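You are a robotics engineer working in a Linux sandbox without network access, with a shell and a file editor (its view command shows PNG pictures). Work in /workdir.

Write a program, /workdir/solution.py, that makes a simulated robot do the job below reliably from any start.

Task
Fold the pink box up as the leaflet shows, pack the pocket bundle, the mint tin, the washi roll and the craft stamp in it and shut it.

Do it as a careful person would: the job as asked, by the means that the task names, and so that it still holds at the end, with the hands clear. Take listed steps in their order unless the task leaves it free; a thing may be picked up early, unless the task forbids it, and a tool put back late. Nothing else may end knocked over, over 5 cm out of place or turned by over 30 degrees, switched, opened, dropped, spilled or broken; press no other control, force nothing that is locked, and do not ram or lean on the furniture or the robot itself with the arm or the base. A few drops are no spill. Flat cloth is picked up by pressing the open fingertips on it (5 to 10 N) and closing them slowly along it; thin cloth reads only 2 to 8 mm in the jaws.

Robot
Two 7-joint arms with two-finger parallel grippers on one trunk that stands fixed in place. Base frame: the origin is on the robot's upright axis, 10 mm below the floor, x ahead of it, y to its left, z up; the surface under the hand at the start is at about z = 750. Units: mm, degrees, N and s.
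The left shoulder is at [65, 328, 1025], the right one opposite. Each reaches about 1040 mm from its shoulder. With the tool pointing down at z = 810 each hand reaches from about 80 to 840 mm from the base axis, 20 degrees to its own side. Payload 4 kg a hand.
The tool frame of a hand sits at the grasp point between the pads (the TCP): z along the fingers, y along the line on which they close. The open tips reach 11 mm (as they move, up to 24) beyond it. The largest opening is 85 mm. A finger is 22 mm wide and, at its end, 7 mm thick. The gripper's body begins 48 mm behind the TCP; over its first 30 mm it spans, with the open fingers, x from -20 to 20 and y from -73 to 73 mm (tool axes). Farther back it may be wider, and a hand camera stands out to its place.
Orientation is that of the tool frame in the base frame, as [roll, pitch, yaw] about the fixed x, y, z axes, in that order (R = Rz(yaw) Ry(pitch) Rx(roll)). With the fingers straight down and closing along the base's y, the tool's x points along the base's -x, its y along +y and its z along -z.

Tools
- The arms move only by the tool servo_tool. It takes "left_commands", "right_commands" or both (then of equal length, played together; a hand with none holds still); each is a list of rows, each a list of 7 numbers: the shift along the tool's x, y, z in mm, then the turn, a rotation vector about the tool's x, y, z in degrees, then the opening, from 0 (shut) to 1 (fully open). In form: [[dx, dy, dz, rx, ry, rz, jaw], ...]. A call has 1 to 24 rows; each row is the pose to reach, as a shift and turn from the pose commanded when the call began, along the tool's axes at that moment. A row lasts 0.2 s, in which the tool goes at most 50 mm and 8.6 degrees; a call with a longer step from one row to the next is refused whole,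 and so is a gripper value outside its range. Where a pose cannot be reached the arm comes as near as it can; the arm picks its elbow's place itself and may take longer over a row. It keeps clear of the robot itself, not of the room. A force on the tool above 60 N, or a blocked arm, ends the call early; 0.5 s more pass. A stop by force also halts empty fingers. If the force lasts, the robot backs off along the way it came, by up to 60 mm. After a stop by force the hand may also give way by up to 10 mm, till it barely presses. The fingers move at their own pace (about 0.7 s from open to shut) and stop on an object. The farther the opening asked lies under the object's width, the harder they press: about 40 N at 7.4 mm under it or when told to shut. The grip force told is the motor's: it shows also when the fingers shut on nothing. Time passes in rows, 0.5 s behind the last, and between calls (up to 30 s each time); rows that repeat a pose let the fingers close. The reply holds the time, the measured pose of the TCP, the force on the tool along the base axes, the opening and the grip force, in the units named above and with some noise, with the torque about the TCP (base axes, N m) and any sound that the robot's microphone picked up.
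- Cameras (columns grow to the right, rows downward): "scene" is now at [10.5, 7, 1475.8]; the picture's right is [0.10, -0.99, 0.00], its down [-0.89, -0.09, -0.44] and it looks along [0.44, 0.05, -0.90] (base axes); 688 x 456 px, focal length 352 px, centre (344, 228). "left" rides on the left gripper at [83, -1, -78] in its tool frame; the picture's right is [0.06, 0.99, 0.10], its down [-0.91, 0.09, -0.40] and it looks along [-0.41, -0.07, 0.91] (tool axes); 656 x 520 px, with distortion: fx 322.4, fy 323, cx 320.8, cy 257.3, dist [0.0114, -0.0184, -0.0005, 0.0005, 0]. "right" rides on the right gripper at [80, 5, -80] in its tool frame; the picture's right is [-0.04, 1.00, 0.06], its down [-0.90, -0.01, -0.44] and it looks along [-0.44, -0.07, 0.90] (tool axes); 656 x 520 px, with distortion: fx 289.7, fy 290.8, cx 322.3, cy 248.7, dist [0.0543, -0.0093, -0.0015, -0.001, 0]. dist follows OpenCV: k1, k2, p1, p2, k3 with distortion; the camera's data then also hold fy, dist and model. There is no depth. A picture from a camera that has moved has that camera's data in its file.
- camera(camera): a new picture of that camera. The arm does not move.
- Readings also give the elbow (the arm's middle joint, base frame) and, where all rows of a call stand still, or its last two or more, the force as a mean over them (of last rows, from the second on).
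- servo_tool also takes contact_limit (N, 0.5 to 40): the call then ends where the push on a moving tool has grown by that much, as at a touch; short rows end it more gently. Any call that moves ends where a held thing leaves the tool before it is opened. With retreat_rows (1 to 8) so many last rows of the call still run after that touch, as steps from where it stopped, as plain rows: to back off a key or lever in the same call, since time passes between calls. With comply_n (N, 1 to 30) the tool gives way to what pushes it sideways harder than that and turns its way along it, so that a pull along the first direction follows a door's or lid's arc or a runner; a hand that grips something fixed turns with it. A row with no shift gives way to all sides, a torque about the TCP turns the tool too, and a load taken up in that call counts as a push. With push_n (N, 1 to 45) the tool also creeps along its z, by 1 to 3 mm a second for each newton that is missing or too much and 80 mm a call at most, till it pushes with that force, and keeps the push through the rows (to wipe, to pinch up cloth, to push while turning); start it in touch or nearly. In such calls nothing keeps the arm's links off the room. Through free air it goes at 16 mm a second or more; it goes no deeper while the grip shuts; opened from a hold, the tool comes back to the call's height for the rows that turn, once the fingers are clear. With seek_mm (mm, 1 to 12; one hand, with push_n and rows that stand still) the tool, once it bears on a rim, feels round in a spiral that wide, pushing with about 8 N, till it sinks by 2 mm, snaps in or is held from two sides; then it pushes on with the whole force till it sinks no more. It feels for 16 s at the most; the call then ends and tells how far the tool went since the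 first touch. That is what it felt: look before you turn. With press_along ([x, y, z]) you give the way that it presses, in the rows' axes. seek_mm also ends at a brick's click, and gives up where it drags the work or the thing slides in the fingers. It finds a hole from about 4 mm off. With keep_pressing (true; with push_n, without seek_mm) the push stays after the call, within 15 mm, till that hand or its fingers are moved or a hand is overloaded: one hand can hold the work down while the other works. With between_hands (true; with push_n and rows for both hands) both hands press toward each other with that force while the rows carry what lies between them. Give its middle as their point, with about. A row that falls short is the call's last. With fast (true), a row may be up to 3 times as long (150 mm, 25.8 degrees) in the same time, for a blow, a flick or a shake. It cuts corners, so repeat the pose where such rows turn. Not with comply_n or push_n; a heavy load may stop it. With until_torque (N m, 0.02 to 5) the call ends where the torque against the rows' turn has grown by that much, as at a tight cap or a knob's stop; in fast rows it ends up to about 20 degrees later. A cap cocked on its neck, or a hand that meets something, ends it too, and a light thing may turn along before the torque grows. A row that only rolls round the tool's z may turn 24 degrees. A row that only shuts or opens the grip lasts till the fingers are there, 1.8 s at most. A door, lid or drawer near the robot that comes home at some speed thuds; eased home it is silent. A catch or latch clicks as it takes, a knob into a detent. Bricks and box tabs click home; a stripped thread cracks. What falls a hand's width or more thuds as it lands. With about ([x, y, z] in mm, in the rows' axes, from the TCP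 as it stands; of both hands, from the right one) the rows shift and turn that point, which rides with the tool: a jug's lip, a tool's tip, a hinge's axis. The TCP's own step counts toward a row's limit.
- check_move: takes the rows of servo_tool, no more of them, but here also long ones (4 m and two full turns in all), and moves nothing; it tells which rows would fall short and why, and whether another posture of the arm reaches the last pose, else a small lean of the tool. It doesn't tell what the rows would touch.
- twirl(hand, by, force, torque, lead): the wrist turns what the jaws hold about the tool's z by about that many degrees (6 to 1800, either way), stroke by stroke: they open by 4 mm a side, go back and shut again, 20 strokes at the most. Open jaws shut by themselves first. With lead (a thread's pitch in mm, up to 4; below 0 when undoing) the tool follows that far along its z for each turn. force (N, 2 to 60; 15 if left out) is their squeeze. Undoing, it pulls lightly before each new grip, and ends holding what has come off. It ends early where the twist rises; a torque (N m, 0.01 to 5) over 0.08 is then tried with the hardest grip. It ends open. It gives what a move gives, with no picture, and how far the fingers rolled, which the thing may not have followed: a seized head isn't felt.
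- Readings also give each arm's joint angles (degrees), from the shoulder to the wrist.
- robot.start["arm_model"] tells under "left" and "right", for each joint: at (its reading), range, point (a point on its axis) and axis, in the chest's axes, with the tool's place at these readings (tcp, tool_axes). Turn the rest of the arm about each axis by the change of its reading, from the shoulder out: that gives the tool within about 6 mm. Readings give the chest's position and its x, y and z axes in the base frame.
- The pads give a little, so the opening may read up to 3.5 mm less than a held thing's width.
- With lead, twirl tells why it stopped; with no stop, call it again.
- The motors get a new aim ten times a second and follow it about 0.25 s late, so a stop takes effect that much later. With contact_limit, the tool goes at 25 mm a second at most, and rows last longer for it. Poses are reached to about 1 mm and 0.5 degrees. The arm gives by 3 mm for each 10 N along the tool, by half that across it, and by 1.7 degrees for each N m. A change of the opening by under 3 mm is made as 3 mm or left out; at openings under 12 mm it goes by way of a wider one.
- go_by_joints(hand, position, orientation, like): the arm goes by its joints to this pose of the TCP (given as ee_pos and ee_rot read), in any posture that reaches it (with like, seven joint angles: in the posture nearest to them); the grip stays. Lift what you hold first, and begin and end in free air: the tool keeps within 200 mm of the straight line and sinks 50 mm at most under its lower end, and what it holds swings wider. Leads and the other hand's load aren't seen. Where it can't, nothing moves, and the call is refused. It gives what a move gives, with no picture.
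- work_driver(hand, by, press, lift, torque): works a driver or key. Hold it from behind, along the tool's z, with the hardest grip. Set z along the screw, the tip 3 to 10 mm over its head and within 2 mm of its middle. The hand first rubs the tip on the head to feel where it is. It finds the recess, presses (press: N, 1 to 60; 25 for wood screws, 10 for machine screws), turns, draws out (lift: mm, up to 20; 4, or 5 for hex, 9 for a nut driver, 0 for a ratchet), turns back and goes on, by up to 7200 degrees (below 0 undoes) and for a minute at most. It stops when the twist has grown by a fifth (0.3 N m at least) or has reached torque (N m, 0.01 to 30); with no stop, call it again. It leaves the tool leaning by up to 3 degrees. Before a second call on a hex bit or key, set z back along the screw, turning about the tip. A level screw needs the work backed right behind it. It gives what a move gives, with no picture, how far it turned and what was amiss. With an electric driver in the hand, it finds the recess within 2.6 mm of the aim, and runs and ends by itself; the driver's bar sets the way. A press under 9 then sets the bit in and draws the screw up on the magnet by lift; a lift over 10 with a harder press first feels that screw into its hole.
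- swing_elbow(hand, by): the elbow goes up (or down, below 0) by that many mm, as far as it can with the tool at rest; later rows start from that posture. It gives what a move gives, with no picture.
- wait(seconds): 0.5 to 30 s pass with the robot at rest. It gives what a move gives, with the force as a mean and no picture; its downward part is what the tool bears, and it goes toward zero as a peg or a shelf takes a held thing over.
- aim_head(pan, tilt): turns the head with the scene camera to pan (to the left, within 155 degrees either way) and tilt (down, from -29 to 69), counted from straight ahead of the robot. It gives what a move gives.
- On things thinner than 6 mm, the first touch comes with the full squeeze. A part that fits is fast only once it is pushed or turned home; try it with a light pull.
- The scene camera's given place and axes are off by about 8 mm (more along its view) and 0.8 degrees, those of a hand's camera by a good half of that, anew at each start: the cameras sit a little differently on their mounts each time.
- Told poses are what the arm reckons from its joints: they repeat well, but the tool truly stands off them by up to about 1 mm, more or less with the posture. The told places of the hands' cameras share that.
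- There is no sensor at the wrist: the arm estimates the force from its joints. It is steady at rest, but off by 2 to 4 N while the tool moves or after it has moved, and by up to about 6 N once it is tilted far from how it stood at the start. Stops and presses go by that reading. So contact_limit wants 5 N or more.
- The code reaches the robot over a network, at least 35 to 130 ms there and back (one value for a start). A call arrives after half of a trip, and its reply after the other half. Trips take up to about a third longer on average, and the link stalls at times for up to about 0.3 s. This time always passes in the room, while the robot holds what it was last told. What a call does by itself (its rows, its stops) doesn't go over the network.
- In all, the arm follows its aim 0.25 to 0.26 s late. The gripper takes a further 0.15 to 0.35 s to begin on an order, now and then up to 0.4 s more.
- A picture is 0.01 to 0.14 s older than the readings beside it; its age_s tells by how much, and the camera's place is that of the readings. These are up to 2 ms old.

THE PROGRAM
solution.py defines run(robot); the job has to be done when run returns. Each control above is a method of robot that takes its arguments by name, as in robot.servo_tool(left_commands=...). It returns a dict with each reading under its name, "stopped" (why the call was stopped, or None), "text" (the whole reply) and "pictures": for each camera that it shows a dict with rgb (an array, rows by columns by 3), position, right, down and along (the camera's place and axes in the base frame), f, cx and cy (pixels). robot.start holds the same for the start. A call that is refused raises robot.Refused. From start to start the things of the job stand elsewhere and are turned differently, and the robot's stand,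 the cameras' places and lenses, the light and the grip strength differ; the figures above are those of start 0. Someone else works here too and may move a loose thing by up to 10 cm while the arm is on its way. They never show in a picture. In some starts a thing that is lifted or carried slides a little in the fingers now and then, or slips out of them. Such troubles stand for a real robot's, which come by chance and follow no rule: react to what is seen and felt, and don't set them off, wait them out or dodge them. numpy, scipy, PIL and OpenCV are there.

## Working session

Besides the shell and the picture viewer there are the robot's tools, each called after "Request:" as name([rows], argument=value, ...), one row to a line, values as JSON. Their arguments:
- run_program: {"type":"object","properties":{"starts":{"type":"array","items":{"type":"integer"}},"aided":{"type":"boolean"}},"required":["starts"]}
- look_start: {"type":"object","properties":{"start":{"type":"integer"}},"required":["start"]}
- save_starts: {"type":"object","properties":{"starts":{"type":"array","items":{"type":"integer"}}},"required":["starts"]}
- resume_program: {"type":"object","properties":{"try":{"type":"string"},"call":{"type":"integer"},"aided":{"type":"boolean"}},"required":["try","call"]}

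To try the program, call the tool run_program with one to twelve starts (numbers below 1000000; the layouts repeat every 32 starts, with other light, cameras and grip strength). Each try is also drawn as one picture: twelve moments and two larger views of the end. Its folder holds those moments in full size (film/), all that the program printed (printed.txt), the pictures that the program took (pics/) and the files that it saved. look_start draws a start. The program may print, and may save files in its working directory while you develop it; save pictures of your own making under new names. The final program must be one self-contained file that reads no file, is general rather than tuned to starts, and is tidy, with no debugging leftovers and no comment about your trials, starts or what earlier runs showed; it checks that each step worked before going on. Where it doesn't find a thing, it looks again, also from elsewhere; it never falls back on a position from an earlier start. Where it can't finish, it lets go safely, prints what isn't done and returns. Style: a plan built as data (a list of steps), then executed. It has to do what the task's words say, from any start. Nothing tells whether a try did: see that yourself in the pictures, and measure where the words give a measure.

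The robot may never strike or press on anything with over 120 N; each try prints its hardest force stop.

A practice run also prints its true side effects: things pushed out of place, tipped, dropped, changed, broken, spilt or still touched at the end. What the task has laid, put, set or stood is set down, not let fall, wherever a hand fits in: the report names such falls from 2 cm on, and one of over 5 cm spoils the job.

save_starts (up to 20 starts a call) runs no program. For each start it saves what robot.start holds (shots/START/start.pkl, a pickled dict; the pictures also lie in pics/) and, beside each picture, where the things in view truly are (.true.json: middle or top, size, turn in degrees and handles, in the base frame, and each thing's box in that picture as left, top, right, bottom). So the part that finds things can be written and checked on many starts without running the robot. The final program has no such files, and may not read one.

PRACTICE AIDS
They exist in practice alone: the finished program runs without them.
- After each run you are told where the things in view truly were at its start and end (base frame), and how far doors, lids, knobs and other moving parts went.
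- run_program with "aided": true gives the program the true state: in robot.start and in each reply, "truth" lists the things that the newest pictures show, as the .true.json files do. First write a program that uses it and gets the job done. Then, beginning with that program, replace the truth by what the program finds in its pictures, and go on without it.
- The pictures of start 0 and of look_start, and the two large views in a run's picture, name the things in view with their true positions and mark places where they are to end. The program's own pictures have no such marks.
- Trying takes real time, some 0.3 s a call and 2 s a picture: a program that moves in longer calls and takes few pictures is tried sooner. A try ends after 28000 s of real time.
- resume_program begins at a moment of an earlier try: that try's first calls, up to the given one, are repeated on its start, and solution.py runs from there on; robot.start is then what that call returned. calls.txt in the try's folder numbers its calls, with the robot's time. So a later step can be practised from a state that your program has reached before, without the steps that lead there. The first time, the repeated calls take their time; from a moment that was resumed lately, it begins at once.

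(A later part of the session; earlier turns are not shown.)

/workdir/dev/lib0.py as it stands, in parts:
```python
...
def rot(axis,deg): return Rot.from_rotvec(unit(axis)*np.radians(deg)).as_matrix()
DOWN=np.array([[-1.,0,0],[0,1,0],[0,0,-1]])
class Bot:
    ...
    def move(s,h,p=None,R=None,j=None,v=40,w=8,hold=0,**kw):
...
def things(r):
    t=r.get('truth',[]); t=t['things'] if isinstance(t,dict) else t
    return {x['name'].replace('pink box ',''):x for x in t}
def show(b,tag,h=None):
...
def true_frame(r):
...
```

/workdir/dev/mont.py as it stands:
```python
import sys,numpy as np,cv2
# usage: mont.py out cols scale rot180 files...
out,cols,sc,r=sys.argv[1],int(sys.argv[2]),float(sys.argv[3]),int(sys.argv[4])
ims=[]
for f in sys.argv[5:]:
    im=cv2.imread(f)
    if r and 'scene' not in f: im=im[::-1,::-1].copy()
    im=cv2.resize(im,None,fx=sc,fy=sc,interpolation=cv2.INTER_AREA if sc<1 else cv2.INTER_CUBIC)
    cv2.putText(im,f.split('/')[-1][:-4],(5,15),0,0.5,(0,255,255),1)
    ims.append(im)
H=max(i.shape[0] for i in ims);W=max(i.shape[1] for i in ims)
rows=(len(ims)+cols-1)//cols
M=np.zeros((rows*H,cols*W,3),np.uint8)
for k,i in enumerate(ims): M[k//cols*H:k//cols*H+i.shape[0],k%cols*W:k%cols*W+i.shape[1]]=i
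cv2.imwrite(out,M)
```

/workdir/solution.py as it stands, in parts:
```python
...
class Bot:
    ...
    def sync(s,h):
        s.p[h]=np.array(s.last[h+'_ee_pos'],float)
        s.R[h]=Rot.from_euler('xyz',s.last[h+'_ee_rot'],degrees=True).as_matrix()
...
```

Request:
run_program(starts=[3], aided=true)

```text
start 3: the program ran to its end; ended at 82 s after 33 calls; force stops 0; side effects: swap box is still touched; picture: runs/005_start3/film.png
truly, at the start (base frame, mm): pink box middle [444.0, -170.0, 737.0], turned 177.0 degrees; pocket bundle middle [429.0, 64.0, 745.0], turned -117.0 degrees; pink box inside top [444.0, -172.0, 739.0], turned 177.0 degrees; mint tin middle [495.0, 166.0, 745.0], turned 39.0 degrees; washi roll middle [515.0, 58.0, 745.0], turned 25.0 degrees; craft stamp middle [398.0, 171.0, 746.0], turned 159.0 degrees; pink box back wall middle [439.0, -272.0, 737.0], turned to -0.0 degrees (shut 90.0, open 0.0); pink box left back ear middle [545.0, -276.0, 737.0], turned to 0.0 degrees (shut 90.0, open 0.0); pink box left side middle [550.0, -176.0, 737.0], turned to -0.0 degrees (shut 90.0, open 0.0); pink box lid middle [434.0, -368.0, 737.0], turned to 0.0 degrees (shut 90.0, open 0.0); pink box left lid wing middle [530.0, -375.0, 737.0], turned to 0.0 degrees (shut 90.0, open 0.0); pink box right back ear middle [333.0, -266.0, 737.0], turned to 0.0 degrees (shut 90.0, open 0.0); pink box right side middle [338.0, -165.0, 737.0], turned to -0.0 degrees (shut 90.0, open 0.0); pink box right lid wing middle [338.0, -366.0, 737.0], turned to 0.0 degrees (shut 90.0, open 0.0); pink box front wall middle [449.0, -69.0, 737.0], turned to -0.0 degrees (shut 90.0, open 0.0); pink box left front ear middle [554.0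, -73.0, 737.0], turned to -0.0 degrees (shut 90.0, open 0.0)
truly, at the end (base frame, mm): pink box middle [445.0, -171.0, 737.0], turned 177.0 degrees; pocket bundle middle [429.0, 64.0, 745.0], turned -117.0 degrees; pink box inside top [445.0, -172.0, 739.0], turned 177.0 degrees; mint tin middle [495.0, 166.0, 745.0], turned 39.0 degrees; washi roll middle [515.0, 58.0, 745.0], turned 25.0 degrees; craft stamp middle [398.0, 171.0, 746.0], turned 159.0 degrees; pink box right side middle [339.0, -166.0, 738.0], turned to 0.6 degrees (shut 90.0, open 0.0); pink box front wall middle [450.0, -70.0, 737.0], turned to -0.0 degrees (shut 90.0, open 0.0); pink box left side middle [551.0, -176.0, 737.0], turned to 0.0 degrees (shut 90.0, open 0.0); pink box right back ear middle [334.0, -266.0, 738.0], turned to 0.0 degrees (shut 90.0, open 0.0); pink box wall top middle [451.0, -42.0, 737.0], turned to -0.0 degrees (shut 90.0, open 0.0); pink box right front ear middle [344.0, -63.0, 738.0], turned to -0.0 degrees (shut 90.0, open 0.0); pink box back wall middle [440.0, -272.0, 737.0], turned to 0.0 degrees (shut 90.0, open 0.0); pink box inner wall middle [452.0, -14.0, 737.0], turned to 0.0 degrees (shut 90.0, open 0.0); pink box left back ear middle [546.0, -276.0, 737.0], turned to 0.0 degrees (shut 90.0, open 0.0); pink box right lid wing middle [340.0, -366.0, 737.0], turned to 0.0 degrees (shut 90.0, open 0.0)
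truly, parts that move: pink box back wall turns from 90 (shut) to 0 (open) degrees: -0 at the start, -0 to -0 on the way, 0 at the end; pink box left back ear turns from 90 (shut) to 0 (open) degrees: 0 at the start, 0 to 0 on the way, 0 at the end; pink box left side turns from 90 (shut) to 0 (open) degrees: -0 at the start, -0 to -0 on the way, 0 at the end; pink box lid turns from 90 (shut) to 0 (open) degrees: 0 at the start, 0 to 0 on the way, 0 at the end; pink box left lid wing turns from 90 (shut) to 0 (open) degrees: 0 at the start, 0 to 0 on the way, 0 at the end; pink box right back ear turns from 90 (shut) to 0 (open) degrees: 0 at the start, 0 to 0 on the way, 0 at the end; pink box right side turns from 90 (shut) to 0 (open) degrees: -0 at the start, -0 to 0.6 on the way, 0.6 at the end; pink box right lid wing turns from 90 (shut) to 0 (open) degrees: 0 at the start, 0 to 0 on the way, 0 at the end
7, -148.4, 760.5] F[0.6, 0.5, 4.1] r:[303.8, -172.9, 768.6] F[1.2, -1.6, 1.4] box[445.0, -171.0, 737.0] 177.0 tilt0 rs=1
a15 t=21.9 l:[465.7, -148.4, 760.5] F[0.7, 0.6, 4.0] r:[304.3, -173.0, 773.4] F[0.6, -1.4, 2.2] box[445.0, -171.0, 737.0] 177.0 tilt0 rs=1
a20 t=23.5 l:[465.7, -148.4, 760.5] F[0.8, 0.5, 4.0] r:[305.4, -172.9, 776.5] F[0.7, -2.8, 1.4] box[445.0, -171.0, 737.0] 177.0 tilt0 rs=1
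a30 t=25.5 l:[465.7, -148.4, 760.5] F[0.8, 0.5, 4.1] r:[308.6, -173.3, 784.5] F[0.1, -3.0, 1.2] box[445.0, -171.0, 737.0] 177.0 tilt0 rs=1
a40 t=27.5 l:[465.7, -148.4, 760.5] F[0.7, 0.5, 4.0] r:[313.4, -173.4, 791.6] F[0.7, -1.3, 1.3] box[445.0, -171.0, 737.0] 177.0 tilt0 rs=1
a60 t=29.2 l:[465.7, -148.4, 760.5] F[0.7, 0.5, 4.0] r:[324.2, -174.5, 790.7] F[-1.4, -1.4, 1.6] box[445.0, -171.0, 737.0] 177.0 tilt0 rs=1
 rel t=30.8 l:[465.7, -148.4, 760.5] F[0.7, 0.4, 4.0] r:[308.5, -173.3, 790.9] F[0.6, -0.7, 1.3] box[445.0, -171.0, 737.0] 177.0 tilt0 rs=1
 wait t=33.4 l:[465.7, -148.4, 760.5] F[0.7, 0.4, 3.9] r:[308.6, -173.3, 790.8] F[0.6, -0.8, 1.3] box[445.0, -171.0, 737.0] 177.0 tilt0 rs=1
a90 t=36.6 l:[465.7, -148.4, 760.5] F[0.7, 0.3, 4.0] r:[349.6, -175.5, 791.3] F[0.8, -0.8, 1.9] box[445.0, -171.0, 737.0] 177.0 tilt0 rs=1
 rel t=39.0 l:[465.7, -148.4, 760.5] F[0.7, 0.5, 4.0] r:[308.2, -173.1, 791.5] F[0.9, -1.7, 1.9] box[445.0, -171.0, 737.0] 177.0 tilt0 rs=1
 wait t=41.6 l:[465.7, -148.4, 760.5] F[0.6, 0.5, 3.9] r:[308.2, -173.1, 791.4] F[0.8, -1.6, 1.8] box[445.0, -171.0, 737.0] 177.0 tilt0 rs=1
a110 t=45.2 l:[465.7, -148.4, 760.5] F[0.6, 0.5, 3.8] r:[359.9, -175.9, 790.7] F[-0.8, -1.0, 2.3] box[445.0, -171.0, 737.0] 177.0 tilt0 rs=1
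 rel t=48.0 l:[465.7, -148.4, 760.5] F[0.7, 0.4, 3.8] r:[308.1, -173.6, 791.2] F[1.1, -0.7, 1.2] box[445.0, -171.0, 737.0] 177.0 tilt0 rs=1
 wait t=50.6 l:[465.7, -148.4, 760.5] F[0.6, 0.4, 3.9] r:[308.1, -173.6, 791.1] F[1.1, -0.7, 1.2] box[445.0, -171.0, 737.0] 177.0 tilt0 rs=1
a130 t=55.0 l:[465.7, -148.4, 760.5] F[0.7, 0.5, 3.8] r:[374.2, -176.9, 791.4] F[0.0, -1.9, 1.8] box[445.0, -171.0, 737.0] 177.0 tilt0 rs=1
 rel t=58.5 l:[465.7, -148.4, 760.5] F[0.7, 0.5, 3.9] r:[308.4, -173.4, 791.0] F[2.0, 0.0, 2.9] box[445.0, -171.0, 737.0] 177.0 tilt0 rs=1
 wait t=61.0 l:[465.7, -148.4, 760.5] F[0.7, 0.5, 3.8] r:[308.4, -173.4, 791.0] F[2.1, 0.0, 3.0] box[445.0, -171.0, 737.0] 177.0 tilt0 rs=1
 wait t=81.9 l:[465.7, -148.4, 760.5] F[0.7, 0.6, 3.9] r:[308.4, -173.4, 791.0] F[2.1, -0.1, 2.9] box[445.0, -171.0, 737.0] 177.0 tilt0 rs=1
```

```bash
cd /workdir; head -20 $(ls -d runs/* | tail -1)/printed.txt
```

```text
l t=5.8 l:[464.9, -148.2, 770.5] F[0.5, 1.2, 0.7] r:[298.5, -172.9, 819.9] F[-0.3, -0.7, 2.5] box[444.0, -170.0, 737.0] 177.0 tilt0 
   NOTE stopped in row 15 (left hand): the force on the tool changed by as much as was asked; the commanded pose now lies on the row's line, as far along as the tool got
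l touch t=9.5 l:[465.1, -148.3, 760.5] F[0.5, 0.3, 2.6] r:[298.5, -172.9, 820.0] F[-0.2, -0.8, 2.5] box[444.0, -171.0, 737.0] 177.0 tilt0 
l press t=10.7 l:[465.1, -148.3, 760.3] F[0.0, 0.9, 4.4] r:[298.5, -172.8, 820.0] F[-0.2, -0.8, 2.5] box[444.0, -171.0, 737.0] 177.0 tilt0 
r t=11.7 l:[465.1, -148.3, 760.3] F[0.1, 0.8, 4.2] r:[297.8, -172.8, 769.7] F[0.8, -1.0, 2.8] box[444.0, -171.0, 737.0] 177.0 tilt0 
r x-142 t=13.7 l:[465.1, -148.3, 760.3] F[0.1, 0.9, 4.4] r:[300.7, -172.9, 760.8] F[0.7, -1.6, 1.9] box[444.0, -171.0, 737.0] 177.0 tilt0 
r x-141 t=14.9 l:[465.1, -148.3, 760.3] F[0.1, 0.8, 4.3] r:[301.7, -173.0, 760.9] F[0.3, -2.1, 1.3] box[444.0, -171.0, 737.0] 177.0 tilt0 
r x-140 t=16.1 l:[465.4, -148.3, 760.3] F[0.5, 0.6, 4.3] r:[302.2, -173.0, 760.9] F[-1.3, -2.1, 1.6] box[444.0, -171.0, 737.0] 177.0 tilt0 
a3 t=17.5 l:[465.7, -148.4, 760.5] F[0.8, 0.5, 4.1] r:[303.8, -172.9, 763.6] F[0.7, -1.6, 1.7] box[445.0, -171.0, 737.0] 177.0 tilt0 rs=1
a6 t=18.9 l:[465.7, -148.4, 760.5] F[0.7, 0.5, 4.1] r:[303.1, -172.8, 766.0] F[1.1, -1.1, 1.0] box[445.0, -171.0, 737.0] 177.0 tilt0 rs=1
a10 t=20.3 l:[465.7, -148.4, 760.5] F[0.6, 0.5, 4.1] r:[303.8, -172.9, 768.6] F[1.2, -1.6, 1.4] box[445.0, -171.0, 737.0] 177.0 tilt0 rs=1
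a15 t=21.9 l:[465.7, -148.4, 760.5] F[0.7, 0.6, 4.0] r:[304.3, -173.0, 773.4] F[0.6, -1.4, 2.2] box[445.0, -171.0, 737.0] 177.0 tilt0 rs=1
a20 t=23.5 l:[465.7, -148.4, 760.5] F[0.8, 0.5, 4.0] r:[305.4, -172.9, 776.5] F[0.7, -2.8, 1.4] box[445.0, -171.0, 737.0] 177.0 tilt0 rs=1
a30 t=25.5 l:[465.7, -148.4, 760.5] F[0.8, 0.5, 4.1] r:[308.6, -173.3, 784.5] F[0.1, -3.0, 1.2] box[445.0, -171.0, 737.0] 177.0 tilt0 rs=1
a40 t=27.5 l:[465.7, -148.4, 760.5] F[0.7, 0.5, 4.0] r:[313.4, -173.4, 791.6] F[0.7, -1.3, 1.3] box[445.0, -171.0, 737.0] 177.0 tilt0 rs=1
a60 t=29.2 l:[465.7, -148.4, 760.5] F[0.7, 0.5, 4.0] r:[324.2, -174.5, 790.7] F[-1.4, -1.4, 1.6] box[445.0, -171.0, 737.0] 177.0 tilt0 rs=1
 rel t=30.8 l:[465.7, -148.4, 760.5] F[0.7, 0.4, 4.0] r:[308.5, -173.3, 790.9] F[0.6, -0.7, 1.3] box[445.0, -171.0, 737.0] 177.0 tilt0 rs=1
 wait t=33.4 l:[465.7, -148.4, 760.5] F[0.7, 0.4, 3.9] r:[308.6, -173.3, 790.8] F[0.6, -0.8, 1.3] box[445.0, -171.0, 737.0] 177.0 tilt0 rs=1
a90 t=36.6 l:[465.7, -148.4, 760.5] F[0.7, 0.3, 4.0] r:[349.6, -175.5, 791.3] F[0.8, -0.8, 1.9] box[445.0, -171.0, 737.0] 177.0 tilt0 rs=1
 rel t=39.0 l:[465.7, -148.4, 760.5] F[0.7, 0.5, 4.0] r:[308.2, -173.1, 791.5] F[0.9, -1.7, 1.9] box[445.0, -171.0, 737.0] 177.0 tilt0 rs=1
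```

```bash
cd /workdir; cat >> dev/lib0.py <<'EOF'
_log=open('log.txt','w')
def print(*a): _log.write(' '.join(str(x) for x in a)+'\n'); _log.flush()
EOF
cat > dev/log.sh <<'EOF'
#!/bin/bash
cat $(ls -d /workdir/runs/* | tail -${1:-1} | head -1)/log.txt
EOF
chmod +x dev/log.sh
cat dev/lib0.py > solution.py; cat >> solution.py <<'EOF'
def run(robot):
    b=Bot(robot)
    c,Z=true_frame(robot.start)
    W=lambda x,y,z:c+Z@np.array([x,y,z])
    def tip(h,p,R,**k): return b.move(h,W(*p)-24*R[:,2],R,**k)
    RL=Z@rot([1,0,0],-35)@DOWN
    RR=Z@DOWN
    tip('right',(-145,-10,10),RR,j=0)
    tip('left',(20,10,15),RL,j=0); show(b,'l')
    tip('left',(20,10,0),RL,v=3,hold=2); show(b,'l press')
    tip('right',(-145,-10,0.7),RR)
    for x in (-141,-139):
        tip('right',(x,-10,.7),RR,hold=1); show(b,f'r x{x}')
    for a in (3,6,10,20,30,40):
        t=np.radians(a)
        tip('right',(-81.5-11-46*np.cos(t)-1.5*np.sin(t),-10,.7+48*np.sin(t)),RR,v=3,hold=1); show(b,f'a{a}')
    if things(b.last)['right side']['now']<10: return
    for a in (60,90,110,130):
        t=np.radians(a)
        tip('right',(-81.5-12.5-(30/np.tan(t) if a>=90 else 49*np.cos(t)),-10,31),RR,v=8,hold=2); show(b,f'a{a}','right')
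        b.move('right',b.p['right']+[-22,0,0],v=8); show(b,f' rel','right')
    robot.camera(camera='right'); robot.camera(camera='left')
    b.last=robot.wait(seconds=10); show(b,' wait')
EOF
```

```text
(no output)
```

Request:
run_program(starts=[3], aided=true)

```text
start 3: the program ran to its end; ended at 18 s after 12 calls; force stops 0; side effects: swap box is still touched; picture: runs/006_start3/film.png
truly, at the start (base frame, mm): pink box middle [444.0, -170.0, 737.0], turned 177.0 degrees; pocket bundle middle [429.0, 64.0, 745.0], turned -117.0 degrees; pink box inside top [444.0, -172.0, 739.0], turned 177.0 degrees; mint tin middle [495.0, 166.0, 745.0], turned 39.0 degrees; washi roll middle [515.0, 58.0, 745.0], turned 25.0 degrees; craft stamp middle [398.0, 171.0, 746.0], turned 159.0 degrees; pink box back wall middle [439.0, -272.0, 737.0], turned to -0.0 degrees (shut 90.0, open 0.0); pink box left back ear middle [545.0, -276.0, 737.0], turned to 0.0 degrees (shut 90.0, open 0.0); pink box left side middle [550.0, -176.0, 737.0], turned to -0.0 degrees (shut 90.0, open 0.0); pink box lid middle [434.0, -368.0, 737.0], turned to 0.0 degrees (shut 90.0, open 0.0); pink box left lid wing middle [530.0, -375.0, 737.0], turned to 0.0 degrees (shut 90.0, open 0.0); pink box right back ear middle [333.0, -266.0, 737.0], turned to 0.0 degrees (shut 90.0, open 0.0); pink box right side middle [338.0, -165.0, 737.0], turned to -0.0 degrees (shut 90.0, open 0.0); pink box right lid wing middle [338.0, -366.0, 737.0], turned to 0.0 degrees (shut 90.0, open 0.0); pink box front wall middle [449.0, -69.0, 737.0], turned to -0.0 degrees (shut 90.0, open 0.0); pink box left front ear middle [554.0, -73.0, 737.0], turned to -0.0 degrees (shut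 90.0, open 0.0)
truly, at the end (base frame, mm): pink box middle [445.0, -171.0, 737.0], turned 177.0 degrees; pocket bundle middle [429.0, 64.0, 745.0], turned -117.0 degrees; pink box inside top [445.0, -172.0, 739.0], turned 177.0 degrees; mint tin middle [495.0, 166.0, 745.0], turned 39.0 degrees; washi roll middle [515.0, 58.0, 745.0], turned 25.0 degrees; craft stamp middle [398.0, 171.0, 746.0], turned 159.0 degrees; pink box right side middle [339.0, -166.0, 738.0], turned to 1.0 degrees (shut 90.0, open 0.0); pink box front wall middle [450.0, -70.0, 737.0], turned to 0.0 degrees (shut 90.0, open 0.0); pink box left side middle [551.0, -176.0, 737.0], turned to 0.0 degrees (shut 90.0, open 0.0); pink box right back ear middle [335.0, -266.0, 738.0], turned to 0.0 degrees (shut 90.0, open 0.0); pink box wall top middle [451.0, -42.0, 737.0], turned to -0.0 degrees (shut 90.0, open 0.0); pink box left front ear middle [556.0, -74.0, 737.0], turned to 0.0 degrees (shut 90.0, open 0.0); pink box right front ear middle [344.0, -63.0, 738.0], turned to 0.0 degrees (shut 90.0, open 0.0); pink box back wall middle [440.0, -272.0, 737.0], turned to 0.0 degrees (shut 90.0, open 0.0); pink box inner wall middle [453.0, -14.0, 737.0], turned to -0.0 degrees (shut 90.0, open 0.0); pink box left back ear middle [546.0, -276.0, 737.0], turned to 0.0 degrees (shut 90.0, open 0.0)
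truly, parts that move: pink box back wall turns from 90 (shut) to 0 (open) degrees: -0 at the start, -0 to -0 on the way, 0 at the end; pink box left back ear turns from 90 (shut) to 0 (open) degrees: 0 at the start, 0 to 0 on the way, 0 at the end; pink box left side turns from 90 (shut) to 0 (open) degrees: -0 at the start, -0 to -0 on the way, 0 at the end; pink box lid turns from 90 (shut) to 0 (open) degrees: 0 at the start, 0 to 0 on the way, 0 at the end; pink box left lid wing turns from 90 (shut) to 0 (open) degrees: 0 at the start, 0 to 0 on the way, 0 at the end; pink box right back ear turns from 90 (shut) to 0 (open) degrees: 0 at the start, 0 to 0 on the way, 0 at the end; pink box right side turns from 90 (shut) to 0 (open) degrees: -0 at the start, -0 to 1 on the way, 1 at the end; pink box right lid wing turns from 90 (shut) to 0 (open) degrees: 0 at the start, 0 to 0 on the way, 0 at the end
```

```bash
/workdir/dev/log.sh
```

```text
l t=5.4 l:[465.2, -148.3, 770.1] F[-0.6, 1.3, -0.9] r:[298.8, -172.6, 769.9] F[1.4, -1.8, 2.2] box[444.0, -170.0, 737.0] 177.0 tilt0 
l press t=7.4 l:[464.9, -148.8, 760.0] F[0.0, 2.1, 7.7] r:[298.6, -172.6, 769.9] F[1.4, -1.8, 2.2] box[444.0, -171.0, 737.0] 177.0 tilt0 
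r x-141 t=9.2 l:[464.9, -148.8, 760.0] F[0.1, 2.2, 7.8] r:[301.9, -173.1, 760.2] F[-1.1, -1.4, 3.1] box[444.0, -171.0, 737.0] 177.0 tilt0 
r x-139 t=10.2 l:[465.4, -148.4, 760.0] F[0.6, 2.1, 7.2] r:[302.8, -173.1, 760.4] F[-2.7, -1.7, 3.5] box[445.0, -171.0, 737.0] 177.0 tilt0 
a3 t=11.2 l:[465.9, -148.3, 760.0] F[1.1, 1.7, 7.0] r:[303.5, -172.6, 762.3] F[-2.7, -1.2, 2.0] box[445.0, -171.0, 737.0] 177.0 tilt0 rs=1
a6 t=12.2 l:[465.9, -148.4, 760.0] F[1.1, 1.8, 7.0] r:[304.8, -172.4, 765.9] F[-0.1, -1.0, 2.0] box[445.0, -171.0, 737.0] 177.0 tilt0 rs=1
a10 t=13.4 l:[465.9, -148.4, 760.0] F[1.0, 1.8, 7.1] r:[305.2, -173.0, 768.4] F[0.2, -1.7, 2.7] box[445.0, -171.0, 737.0] 177.0 tilt0 rs=1
a20 t=14.8 l:[465.9, -148.4, 760.0] F[1.0, 1.8, 7.0] r:[307.4, -173.3, 776.8] F[0.6, -0.6, 0.8] box[445.0, -171.0, 737.0] 177.0 tilt0 rs=1
a30 t=16.2 l:[465.9, -148.4, 760.0] F[1.1, 1.9, 7.1] r:[310.2, -173.2, 784.5] F[-0.5, -1.5, 0.9] box[445.0, -171.0, 737.0] 177.0 tilt0 rs=1
a40 t=17.6 l:[465.9, -148.4, 760.0] F[1.1, 1.8, 7.1] r:[315.0, -173.4, 791.6] F[0.6, -1.4, 2.6] box[445.0, -171.0, 737.0] 177.0 tilt0 rs=1
```

```bash
cd /workdir; cat dev/lib0.py > solution.py; cat >> solution.py <<'EOF'
def run(robot):
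    b=Bot(robot)
    c,Z=true_frame(robot.start)
    W=lambda x,y,z:c+Z@np.array([x,y,z])
    def tip(h,p,R,off=(0,0,24),**k): return b.move(h,W(*p)-R@np.array(off),R,**k)
    RL=Z@rot([1,0,0],-25)@rot([0,0,1],-90)@DOWN
    RR=Z@DOWN
    tip('right',(-145,-10,10),RR,j=0)
    tip('left',(20,10,13),RL,off=(11,0,24),j=0); show(b,'l')
    tip('left',(20,10,-5),RL,off=(11,0,24),v=3,hold=2); show(b,'l press')
    tip('right',(-145,-10,0.5),RR)
    for x in (-141,-139,-137):
        tip('right',(x,-10,.5),RR,hold=1); show(b,f'r x{x}')
    robot.camera(camera='left')
    for a in (1,2,3,5,10,20,30,40):
        t=np.radians(a)
        tip('right',(-81.5-11-44*np.cos(t)-1.5*np.sin(t),-10,.5+48*np.sin(t)),RR,v=3,hold=1); show(b,f'a{a}')
    robot.camera(camera='left')
    if things(b.last)['right side']['now']<10:
        c,Z=true_frame(b.last)
        RR=Z@rot([0,1,0],-10)@rot([0,0,1],90)@DOWN
        off=(0,42.5,11)
        tip('right',(-145,-30,50),RR,off,j=1)
        tip('right',(-135,-30,5),RR,off)
        for z in (3,2,1.5): tip('right',(-135,-30,z),RR,off,hold=1); show(b,f'z{z}')
        for x in (-131,-129,-127):
            tip('right',(x,-30,1.7),RR,off,hold=1); show(b,f'r x{x}')
        robot.camera(camera='left');robot.camera(camera='right')
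        for a in (1,2,3,5,10,20,30,40):
            t=np.radians(a)
            tip('right',(-81.5-45*np.cos(t),-30,1.7+46*np.sin(t)),RR,off,v=3,hold=1); show(b,f'a{a}')
        robot.camera(camera='right')
        b.move('right',b.p['right']+[-22,0,0],v=8); show(b,f' rel','right')
        return
    for a in (60,90,110,130):
        t=np.radians(a)
        tip('right',(-81.5-12.5-(30/np.tan(t) if a>=90 else 49*np.cos(t)),-10,31),RR,v=8,hold=2); show(b,f'a{a}','right')
        b.move('right',b.p['right']+[-22,0,0],v=8); show(b,f' rel','right')
    robot.camera(camera='right'); robot.camera(camera='left')
    b.last=robot.wait(seconds=10); show(b,' wait')
EOF
```

```text
(no output)
```

Request:
run_program(starts=[3], aided=true)

```text
start 3: the program ran to its end; ended at 42 s after 37 calls; force stops 0; side effects: none; picture: runs/007_start3/film.png
truly, at the start (base frame, mm): pink box middle [444.0, -170.0, 737.0], turned 177.0 degrees; pocket bundle middle [429.0, 64.0, 745.0], turned -117.0 degrees; pink box inside top [444.0, -172.0, 739.0], turned 177.0 degrees; mint tin middle [495.0, 166.0, 745.0], turned 39.0 degrees; washi roll middle [515.0, 58.0, 745.0], turned 25.0 degrees; craft stamp middle [398.0, 171.0, 746.0], turned 159.0 degrees; pink box back wall middle [439.0, -272.0, 737.0], turned to -0.0 degrees (shut 90.0, open 0.0); pink box left back ear middle [545.0, -276.0, 737.0], turned to 0.0 degrees (shut 90.0, open 0.0); pink box left side middle [550.0, -176.0, 737.0], turned to -0.0 degrees (shut 90.0, open 0.0); pink box lid middle [434.0, -368.0, 737.0], turned to 0.0 degrees (shut 90.0, open 0.0); pink box left lid wing middle [530.0, -375.0, 737.0], turned to 0.0 degrees (shut 90.0, open 0.0); pink box right back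 ear middle [333.0, -266.0, 737.0], turned to 0.0 degrees (shut 90.0, open 0.0); pink box right side middle [338.0, -165.0, 737.0], turned to -0.0 degrees (shut 90.0, open 0.0); pink box right lid wing middle [338.0, -366.0, 737.0], turned to 0.0 degrees (shut 90.0, open 0.0); pink box front wall middle [449.0, -69.0, 737.0], turned to -0.0 degrees (shut 90.0, open 0.0); pink box left front ear middle [554.0, -73.0, 737.0], turned to -0.0 degrees (shut 90.0, open 0.0)
truly, at the end (base frame, mm): pink box middle [452.0, -172.0, 737.0], turned 177.0 degrees; pocket bundle middle [429.0, 64.0, 745.0], turned -117.0 degrees; pink box inside top [452.0, -173.0, 739.0], turned 177.0 degrees; mint tin middle [495.0, 166.0, 745.0], turned 39.0 degrees; washi roll middle [515.0, 58.0, 745.0], turned 25.0 degrees; craft stamp middle [398.0, 171.0, 746.0], turned 159.0 degrees; pink box right side middle [346.0, -165.0, 737.0], turned to -0.0 degrees (shut 90.0, open 0.0); pink box right back ear middle [340.0, -266.0, 737.0], turned to 0.0 degrees (shut 90.0, open 0.0); pink box front wall middle [458.0, -70.0, 737.0], turned to 0.0 degrees (shut 90.0, open 0.0); pink box wall top middle [460.0, -43.0, 737.0], turned to -0.0 degrees (shut 90.0, open 0.0); pink box left side middle [558.0, -178.0, 737.0], turned to -0.0 degrees (shut 90.0, open 0.0); pink box left front ear middle [564.0, -76.0, 737.0], turned to 0.0 degrees (shut 90.0, open 0.0); pink box back wall middle [446.0, -273.0, 737.0], turned to -0.0 degrees (shut 90.0, open 0.0); pink box inner wall middle [461.0, -15.0, 737.0], turned to -0.0 degrees (shut 90.0, open 0.0); pink box right front ear middle [352.0, -63.0, 737.0], turned to 0.0 degrees (shut 90.0, open 0.0); pink box left back ear middle [552.0, -278.0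, 737.0], turned to 0.0 degrees (shut 90.0, open 0.0)
truly, parts that move: pink box back wall turns from 90 (shut) to 0 (open) degrees: -0 at the start, -0 to -0 on the way, -0 at the end; pink box left back ear turns from 90 (shut) to 0 (open) degrees: 0 at the start, 0 to 0 on the way, 0 at the end; pink box left side turns from 90 (shut) to 0 (open) degrees: -0 at the start, -0 to -0 on the way, -0 at the end; pink box lid turns from 90 (shut) to 0 (open) degrees: 0 at the start, 0 to 0 on the way, 0 at the end; pink box left lid wing turns from 90 (shut) to 0 (open) degrees: 0 at the start, 0 to 0 on the way, 0 at the end; pink box right back ear turns from 90 (shut) to 0 (open) degrees: 0 at the start, 0 to 0 on the way, 0 at the end; pink box right side turns from 90 (shut) to 0 (open) degrees: -0 at the start, -0 to -0 on the way, -0 at the end; pink box right lid wing turns from 90 (shut) to 0 (open) degrees: 0 at the start, 0 to 0 on the way, 0 at the end
```

```bash
/workdir/dev/log.sh; cd /workdir;  python3 dev/mont.py v/a.png 3 1 1 $(ls $(ls -d runs/* | tail -1)/pics/*.png | tail -n +4)
```

```text
   NOTE left hand out of reach, approached as far as the arm can: row 12 (row 12: joint 7 at its end (1 is at the shoulder); short by 25.0 mm and 5.0 degrees)
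   SHORT left [465.8, -139.9, 787.2] [ 464.1 -161.3  775.2] [6.0, 87.5, -92.4, 85.9, 88.3, 68.9, 175.7]
l t=6.1 l:[465.8, -139.9, 787.2] F[0.4, 1.4, 0.3] r:[298.7, -172.6, 769.9] F[1.6, -1.6, 2.6] box[444.0, -170.0, 737.0] 177.0 tilt0 
   NOTE left hand out of reach, approached as far as the arm can: row 3 (row 3: joint 7 at its end (1 is at the shoulder); short by 5.0 mm and 1.0 degrees)
   SHORT left [465.1, -141.5, 784.4] [ 464.1 -161.3  757.2] [6.1, 90.5, -96.1, 86.4, 91.8, 71.8, 175.3]
l press t=7.3 l:[465.1, -141.5, 784.4] F[0.8, -1.0, -0.1] r:[298.7, -172.6, 769.9] F[1.6, -1.6, 2.7] box[444.0, -170.0, 737.0] 177.0 tilt0 
r x-141 t=9.2 l:[465.0, -141.5, 784.3] F[0.8, -0.9, 0.0] r:[302.5, -173.4, 760.4] F[-0.3, -1.2, 2.1] box[444.0, -171.0, 737.0] 177.0 tilt0 
r x-139 t=10.2 l:[465.0, -141.5, 784.3] F[0.8, -0.9, 0.0] r:[304.6, -173.2, 760.1] F[-1.1, -1.5, 2.0] box[446.0, -171.0, 737.0] 177.0 tilt0 
r x-137 t=11.2 l:[465.0, -141.5, 784.3] F[0.8, -0.9, -0.1] r:[306.2, -172.8, 760.2] F[-0.7, -1.8, 1.4] box[448.0, -171.0, 737.0] 177.0 tilt0 
a1 t=12.3 l:[465.0, -141.5, 784.3] F[0.9, -0.9, -0.1] r:[306.3, -172.7, 761.4] F[-1.0, -1.7, 1.6] box[448.0, -171.0, 737.0] 177.0 tilt0 
a2 t=13.3 l:[465.0, -141.5, 784.3] F[0.8, -0.9, -0.1] r:[306.5, -172.9, 762.3] F[-0.7, -1.2, 1.5] box[448.0, -171.0, 737.0] 177.0 tilt0 
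a3 t=14.3 l:[465.0, -141.5, 784.3] F[0.8, -0.9, -0.1] r:[306.4, -172.8, 762.1] F[-0.8, -1.3, 1.4] box[448.0, -171.0, 737.0] 177.0 tilt0 
a5 t=15.3 l:[465.0, -141.5, 784.3] F[0.8, -0.9, -0.1] r:[307.4, -172.8, 764.3] F[-0.6, -1.4, 1.4] box[448.0, -171.0, 737.0] 177.0 tilt0 
a10 t=16.5 l:[465.0, -141.5, 784.3] F[0.8, -0.9, -0.1] r:[307.6, -173.2, 768.6] F[-1.0, -1.0, 2.3] box[448.0, -171.0, 737.0] 177.0 tilt0 
a20 t=17.9 l:[465.0, -141.5, 784.3] F[0.9, -0.9, 0.0] r:[308.9, -173.4, 776.7] F[0.4, -1.5, 2.5] box[448.0, -171.0, 737.0] 177.0 tilt0 
a30 t=19.3 l:[465.0, -141.5, 784.3] F[0.9, -1.0, -0.1] r:[311.9, -173.6, 784.9] F[-0.9, -2.8, 1.2] box[448.0, -171.0, 737.0] 177.0 tilt0 
a40 t=20.7 l:[465.0, -141.5, 784.3] F[0.8, -0.9, -0.1] r:[316.3, -173.9, 791.0] F[-0.9, -1.7, 1.5] box[448.0, -171.0, 737.0] 177.0 tilt0 
z3 t=25.8 l:[465.0, -141.5, 784.3] F[0.9, -0.8, 0.2] r:[352.2, -196.2, 757.0] F[0.6, -0.8, 1.1] box[448.0, -171.0, 737.0] 177.0 tilt0 
z2 t=26.8 l:[465.0, -141.5, 784.3] F[1.0, -0.7, 0.1] r:[352.1, -196.3, 755.9] F[0.6, -0.4, 1.0] box[448.0, -171.0, 737.0] 177.0 tilt0 
z1.5 t=27.8 l:[465.0, -141.5, 784.3] F[1.0, -0.8, 0.2] r:[352.3, -196.3, 756.0] F[0.8, -0.5, 1.1] box[448.0, -171.0, 737.0] 177.0 tilt0 
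r x-131 t=28.8 l:[465.0, -141.5, 784.3] F[0.9, -0.8, 0.2] r:[356.5, -196.4, 756.0] F[-0.2, -0.8, 1.5] box[448.0, -171.0, 737.0] 177.0 tilt0 
r x-129 t=29.8 l:[465.0, -141.5, 784.3] F[0.9, -0.8, 0.1] r:[358.0, -196.2, 756.1] F[-0.6, -1.5, 1.3] box[450.0, -171.0, 737.0] 177.0 tilt0 
r x-127 t=30.9 l:[465.0, -141.5, 784.3] F[0.9, -0.8, 0.2] r:[360.4, -197.1, 756.3] F[-0.3, -1.5, 1.2] box[452.0, -172.0, 737.0] 177.0 tilt0 
a1 t=32.1 l:[465.0, -141.5, 784.3] F[0.9, -0.8, 0.1] r:[360.3, -197.0, 756.3] F[-0.1, -1.5, 1.2] box[452.0, -172.0, 737.0] 177.0 tilt0 
a2 t=33.1 l:[465.0, -141.5, 784.3] F[0.9, -0.8, 0.1] r:[360.1, -197.0, 757.3] F[-0.2, -2.0, 1.2] box[452.0, -172.0, 737.0] 177.0 tilt0 
a3 t=34.1 l:[465.0, -141.5, 784.3] F[0.8, -0.8, 0.2] r:[361.3, -196.8, 758.3] F[0.0, -1.4, 0.6] box[452.0, -172.0, 737.0] 177.0 tilt0 
a5 t=35.1 l:[465.0, -141.5, 784.3] F[0.9, -0.8, 0.1] r:[360.6, -196.8, 759.8] F[0.4, -1.0, 0.5] box[452.0, -172.0, 737.0] 177.0 tilt0 
a10 t=36.3 l:[465.0, -141.5, 784.3] F[0.9, -0.8, 0.1] r:[361.6, -196.8, 763.5] F[0.6, -1.7, 0.4] box[452.0, -172.0, 737.0] 177.0 tilt0 
a20 t=37.7 l:[465.0, -141.5, 784.3] F[0.9, -0.8, 0.0] r:[363.3, -196.8, 771.8] F[0.0, -1.1, 0.9] box[452.0, -172.0, 737.0] 177.0 tilt0 
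a30 t=39.1 l:[465.0, -141.5, 784.3] F[0.8, -0.8, 0.2] r:[366.1, -197.6, 779.3] F[0.2, -1.7, -0.2] box[452.0, -172.0, 737.0] 177.0 tilt0 
a40 t=40.5 l:[465.0, -141.5, 784.3] F[0.9, -0.8, 0.0] r:[371.3, -197.6, 785.3] F[0.1, -1.1, 1.2] box[452.0, -172.0, 737.0] 177.0 tilt0 
 rel t=41.8 r:[349.7, -197.2, 785.9] F[2.2, -1.1, 1.4] box[452.0, -172.0, 737.0] 177.0 tilt0 
```

View /workdir/v/a.png

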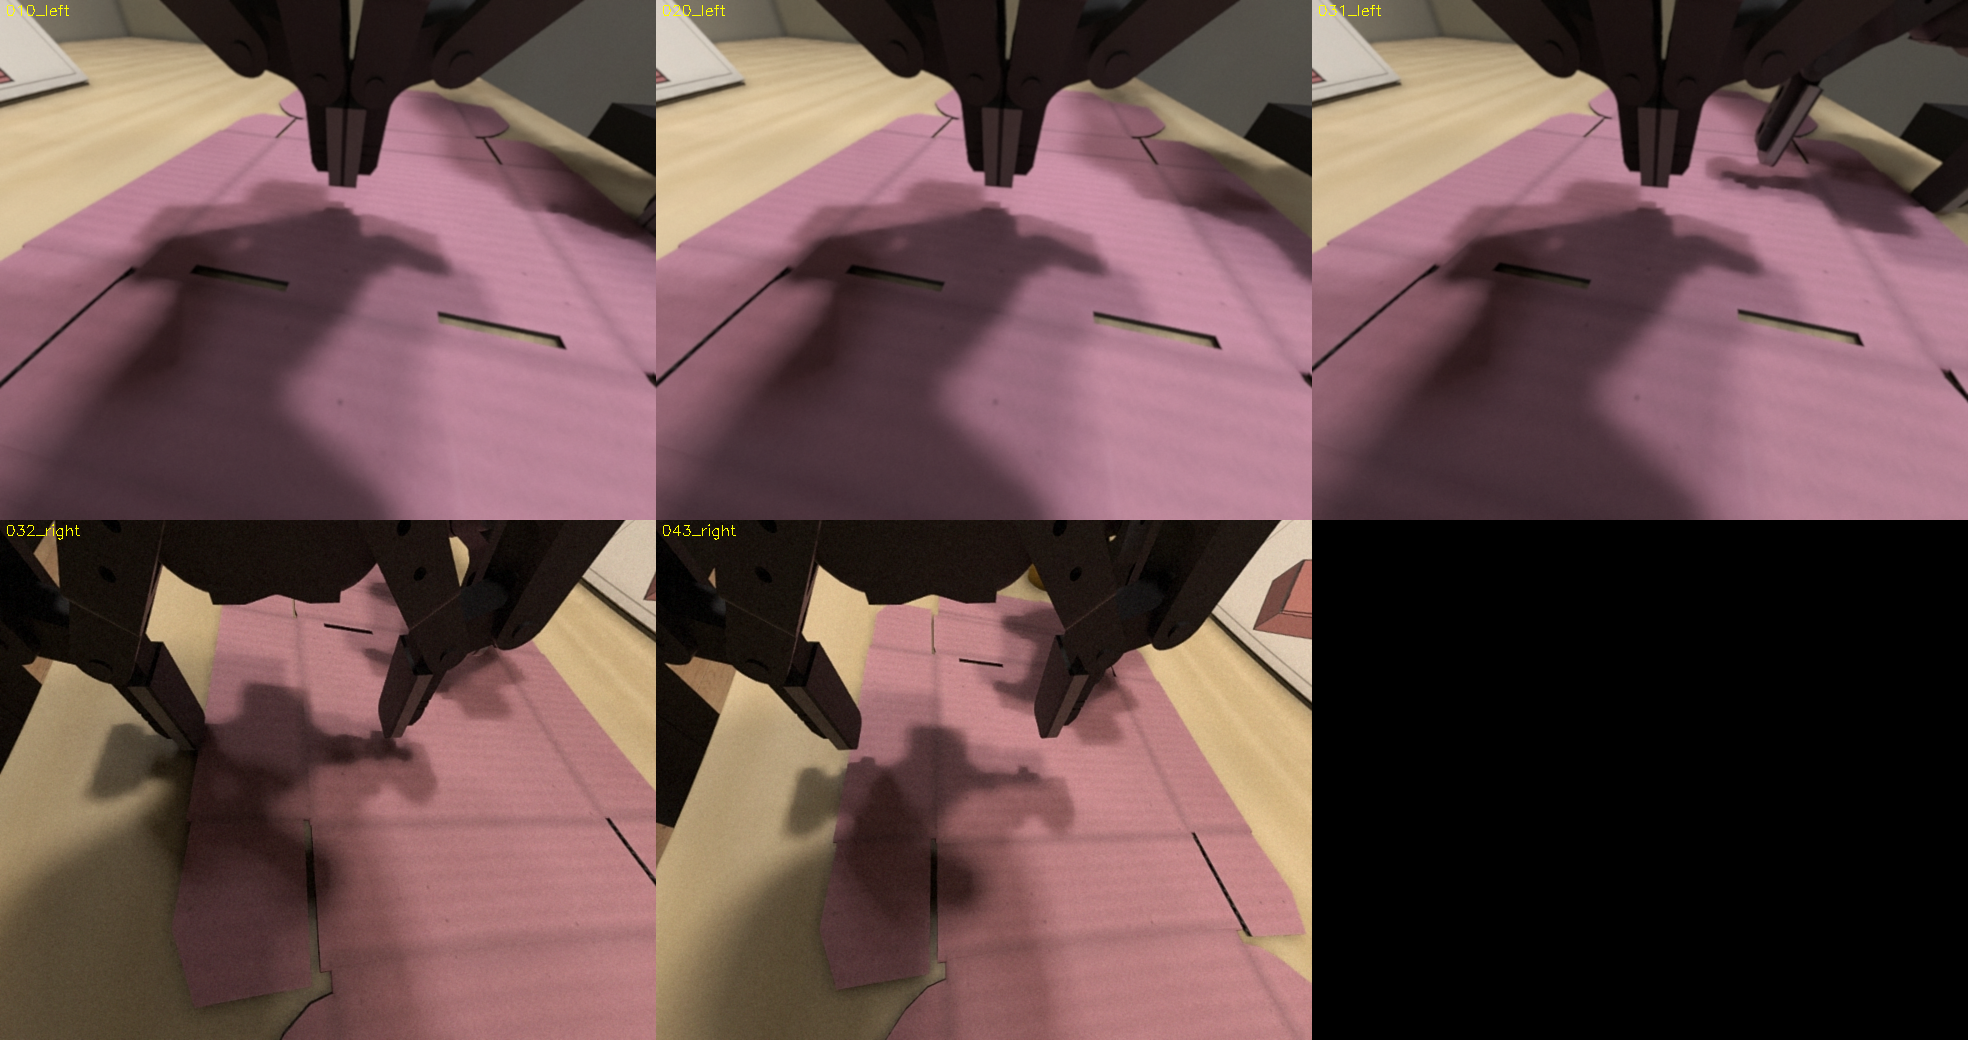

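```bash
cd /workdir; python3 - <<'EOF'
s=open('solution.py').read()
s=s.replace("""    tip('left',(20,10,13),RL,off=(11,0,24),j=0); show(b,'l')
""","""    b.last=robot.go_by_joints(hand='left',position=list(W(20,150,200)),orientation=list(Rot.from_matrix(RL).as_euler('xyz',degrees=True)),like=[30,40,0,80,0,60,-130]); b.sync('left'); print(b.last['text'])
    tip('left',(20,10,13),RL,off=(11,0,24),j=0); show(b,'l'); print(b.last['left_joint angles'])
""")
open('solution.py','w').write(s)
EOF
cat > dev/kin.py <<'EOF'
import pickle,numpy as np
from scipy.spatial.transform import Rotation as Rot
d=pickle.load(open('/workdir/shots/3/start.pkl','rb'))
M=d['arm_model']; CH=np.array(d['chest position'])
def fk(h,q):
    m=M[h]; R=np.eye(3); t=np.zeros(3); pts=[];axs=[]
    for i in range(7):
        p=np.array(m['point'][i]); a=np.array(m['axis'][i]); a/=np.linalg.norm(a)
        pts.append(R@p+t+CH); axs.append(R@a)
        r=Rot.from_rotvec(a*np.radians(q[i]-m['at'][i])).as_matrix()
        t=t+R@(p-r@p); R=R@r
    return R@np.array(m['tcp'])+t+CH, R@np.array(m['tool_axes']).T, np.array(pts), np.array(axs)
if __name__=='__main__':
    np.set_printoptions(precision=2,suppress=True)
    for h in ('left','right'): print(*fk(h,np.zeros(7)),sep='\n')
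    print(fk('left',[6.1, 90.5, -96.1, 86.4, 91.8, 71.8, 175.3])[:2])
EOF
python3 dev/kin.py
```

```text
[  60.02  328.39 2069.27]
[[-1. -0.  0.]
 [ 0. -1. -0.]
 [ 0. -0.  1.]]
[[  60.1   329.9   896.3 ]
 [  60.1   335.29 1024.7 ]
 [  60.06  341.62 1235.1 ]
 [  60.05  335.24 1445.41]
 [  59.96  328.92 1653.85]
 [  59.98  328.64 1759.77]
 [  59.99  328.47 1927.27]]
[[ 0.  0. -1.]
 [-0.  1.  0.]
 [-0. -0.  1.]
 [ 0.  1.  0.]
 [-0. -0.  1.]
 [ 0.  1.  0.]
 [ 0. -0.  1.]]
[  60.21 -328.89 2069.29]
[[-1. -0.  0.]
 [ 0. -1. -0.]
 [ 0. -0.  1.]]
[[  60.1  -330.1   896.3 ]
 [  60.08 -335.48 1024.7 ]
 [  60.11 -341.84 1235.13]
 [  60.12 -335.49 1445.44]
 [  60.13 -329.08 1653.82]
 [  60.16 -328.95 1759.79]
 [  60.23 -328.8  1927.19]]
[[ 0.  0.  1.]
 [ 0.  1.  0.]
 [ 0. -0. -1.]
 [-0.  1.  0.]
 [-0.  0. -1.]
 [ 0.  1.  0.]
 [-0.  0. -1.]]
(array([ 465.71, -141.34,  784.69]), array([[-0.04,  1.  , -0.  ],
       [ 0.91,  0.03, -0.41],
       [-0.41, -0.02, -0.91]]))
```

Request:
run_program(starts=[3], aided=true)

```text
start 3: the program ran to its end; ended at 55 s after 38 calls; force stops 0; side effects: swap box is still touched; picture: runs/008_start3/film.png
truly, at the start (base frame, mm): pink box middle [444.0, -170.0, 737.0], turned 177.0 degrees; pocket bundle middle [429.0, 64.0, 745.0], turned -117.0 degrees; pink box inside top [444.0, -172.0, 739.0], turned 177.0 degrees; mint tin middle [495.0, 166.0, 745.0], turned 39.0 degrees; washi roll middle [515.0, 58.0, 745.0], turned 25.0 degrees; craft stamp middle [398.0, 171.0, 746.0], turned 159.0 degrees; pink box back wall middle [439.0, -272.0, 737.0], turned to -0.0 degrees (shut 90.0, open 0.0); pink box left back ear middle [545.0, -276.0, 737.0], turned to 0.0 degrees (shut 90.0, open 0.0); pink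 box left side middle [550.0, -176.0, 737.0], turned to -0.0 degrees (shut 90.0, open 0.0); pink box lid middle [434.0, -368.0, 737.0], turned to 0.0 degrees (shut 90.0, open 0.0); pink box left lid wing middle [530.0, -375.0, 737.0], turned to 0.0 degrees (shut 90.0, open 0.0); pink box right back ear middle [333.0, -266.0, 737.0], turned to 0.0 degrees (shut 90.0, open 0.0); pink box right side middle [338.0, -165.0, 737.0], turned to -0.0 degrees (shut 90.0, open 0.0); pink box right lid wing middle [338.0, -366.0, 737.0], turned to 0.0 degrees (shut 90.0, open 0.0); pink box front wall middle [449.0, -69.0, 737.0], turned to -0.0 degrees (shut 90.0, open 0.0); pink box left front ear middle [554.0, -73.0, 737.0], turned to -0.0 degrees (shut 90.0, open 0.0)
truly, at the end (base frame, mm): pink box middle [446.0, -172.0, 737.0], turned 177.0 degrees; pocket bundle middle [429.0, 64.0, 745.0], turned -117.0 degrees; pink box inside top [446.0, -173.0, 739.0], turned 177.0 degrees; mint tin middle [495.0, 166.0, 745.0], turned 39.0 degrees; washi roll middle [515.0, 58.0, 745.0], turned 25.0 degrees; craft stamp middle [398.0, 171.0, 746.0], turned 159.0 degrees; pink box right side middle [340.0, -166.0, 737.0], turned to -0.0 degrees (shut 90.0, open 0.0); pink box right back ear middle [336.0, -267.0, 737.0], turned to 0.0 degrees (shut 90.0, open 0.0); pink box left side middle [552.0, -177.0, 737.0], turned to 0.0 degrees (shut 90.0, open 0.0); pink box front wall middle [451.0, -70.0, 737.0], turned to 0.0 degrees (shut 90.0, open 0.0); pink box back wall middle [441.0, -273.0, 737.0], turned to 0.0 degrees (shut 90.0, open 0.0); pink box wall top middle [452.0, -43.0, 737.0], turned to -0.0 degrees (shut 90.0, open 0.0); pink box left front ear middle [557.0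, -74.0, 737.0], turned to 0.0 degrees (shut 90.0, open 0.0); pink box right front ear middle [345.0, -64.0, 737.0], turned to 0.0 degrees (shut 90.0, open 0.0); pink box left back ear middle [547.0, -277.0, 737.0], turned to 0.0 degrees (shut 90.0, open 0.0); pink box inner wall middle [454.0, -15.0, 737.0], turned to -0.0 degrees (shut 90.0, open 0.0)
truly, parts that move: pink box back wall turns from 90 (shut) to 0 (open) degrees: -0 at the start, -0 to -0 on the way, 0 at the end; pink box left back ear turns from 90 (shut) to 0 (open) degrees: 0 at the start, 0 to 0 on the way, 0 at the end; pink box left side turns from 90 (shut) to 0 (open) degrees: -0 at the start, -0 to -0 on the way, 0 at the end; pink box lid turns from 90 (shut) to 0 (open) degrees: 0 at the start, 0 to 0 on the way, 0 at the end; pink box left lid wing turns from 90 (shut) to 0 (open) degrees: 0 at the start, 0 to 0 on the way, 0 at the end; pink box right back ear turns from 90 (shut) to 0 (open) degrees: 0 at the start, 0 to 0 on the way, 0 at the end; pink box right side turns from 90 (shut) to 0 (open) degrees: -0 at the start, -0 to 3.3 on the way, -0 at the end; pink box right lid wing turns from 90 (shut) to 0 (open) degrees: 0 at the start, 0 to 0 on the way, 0 at the end
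```

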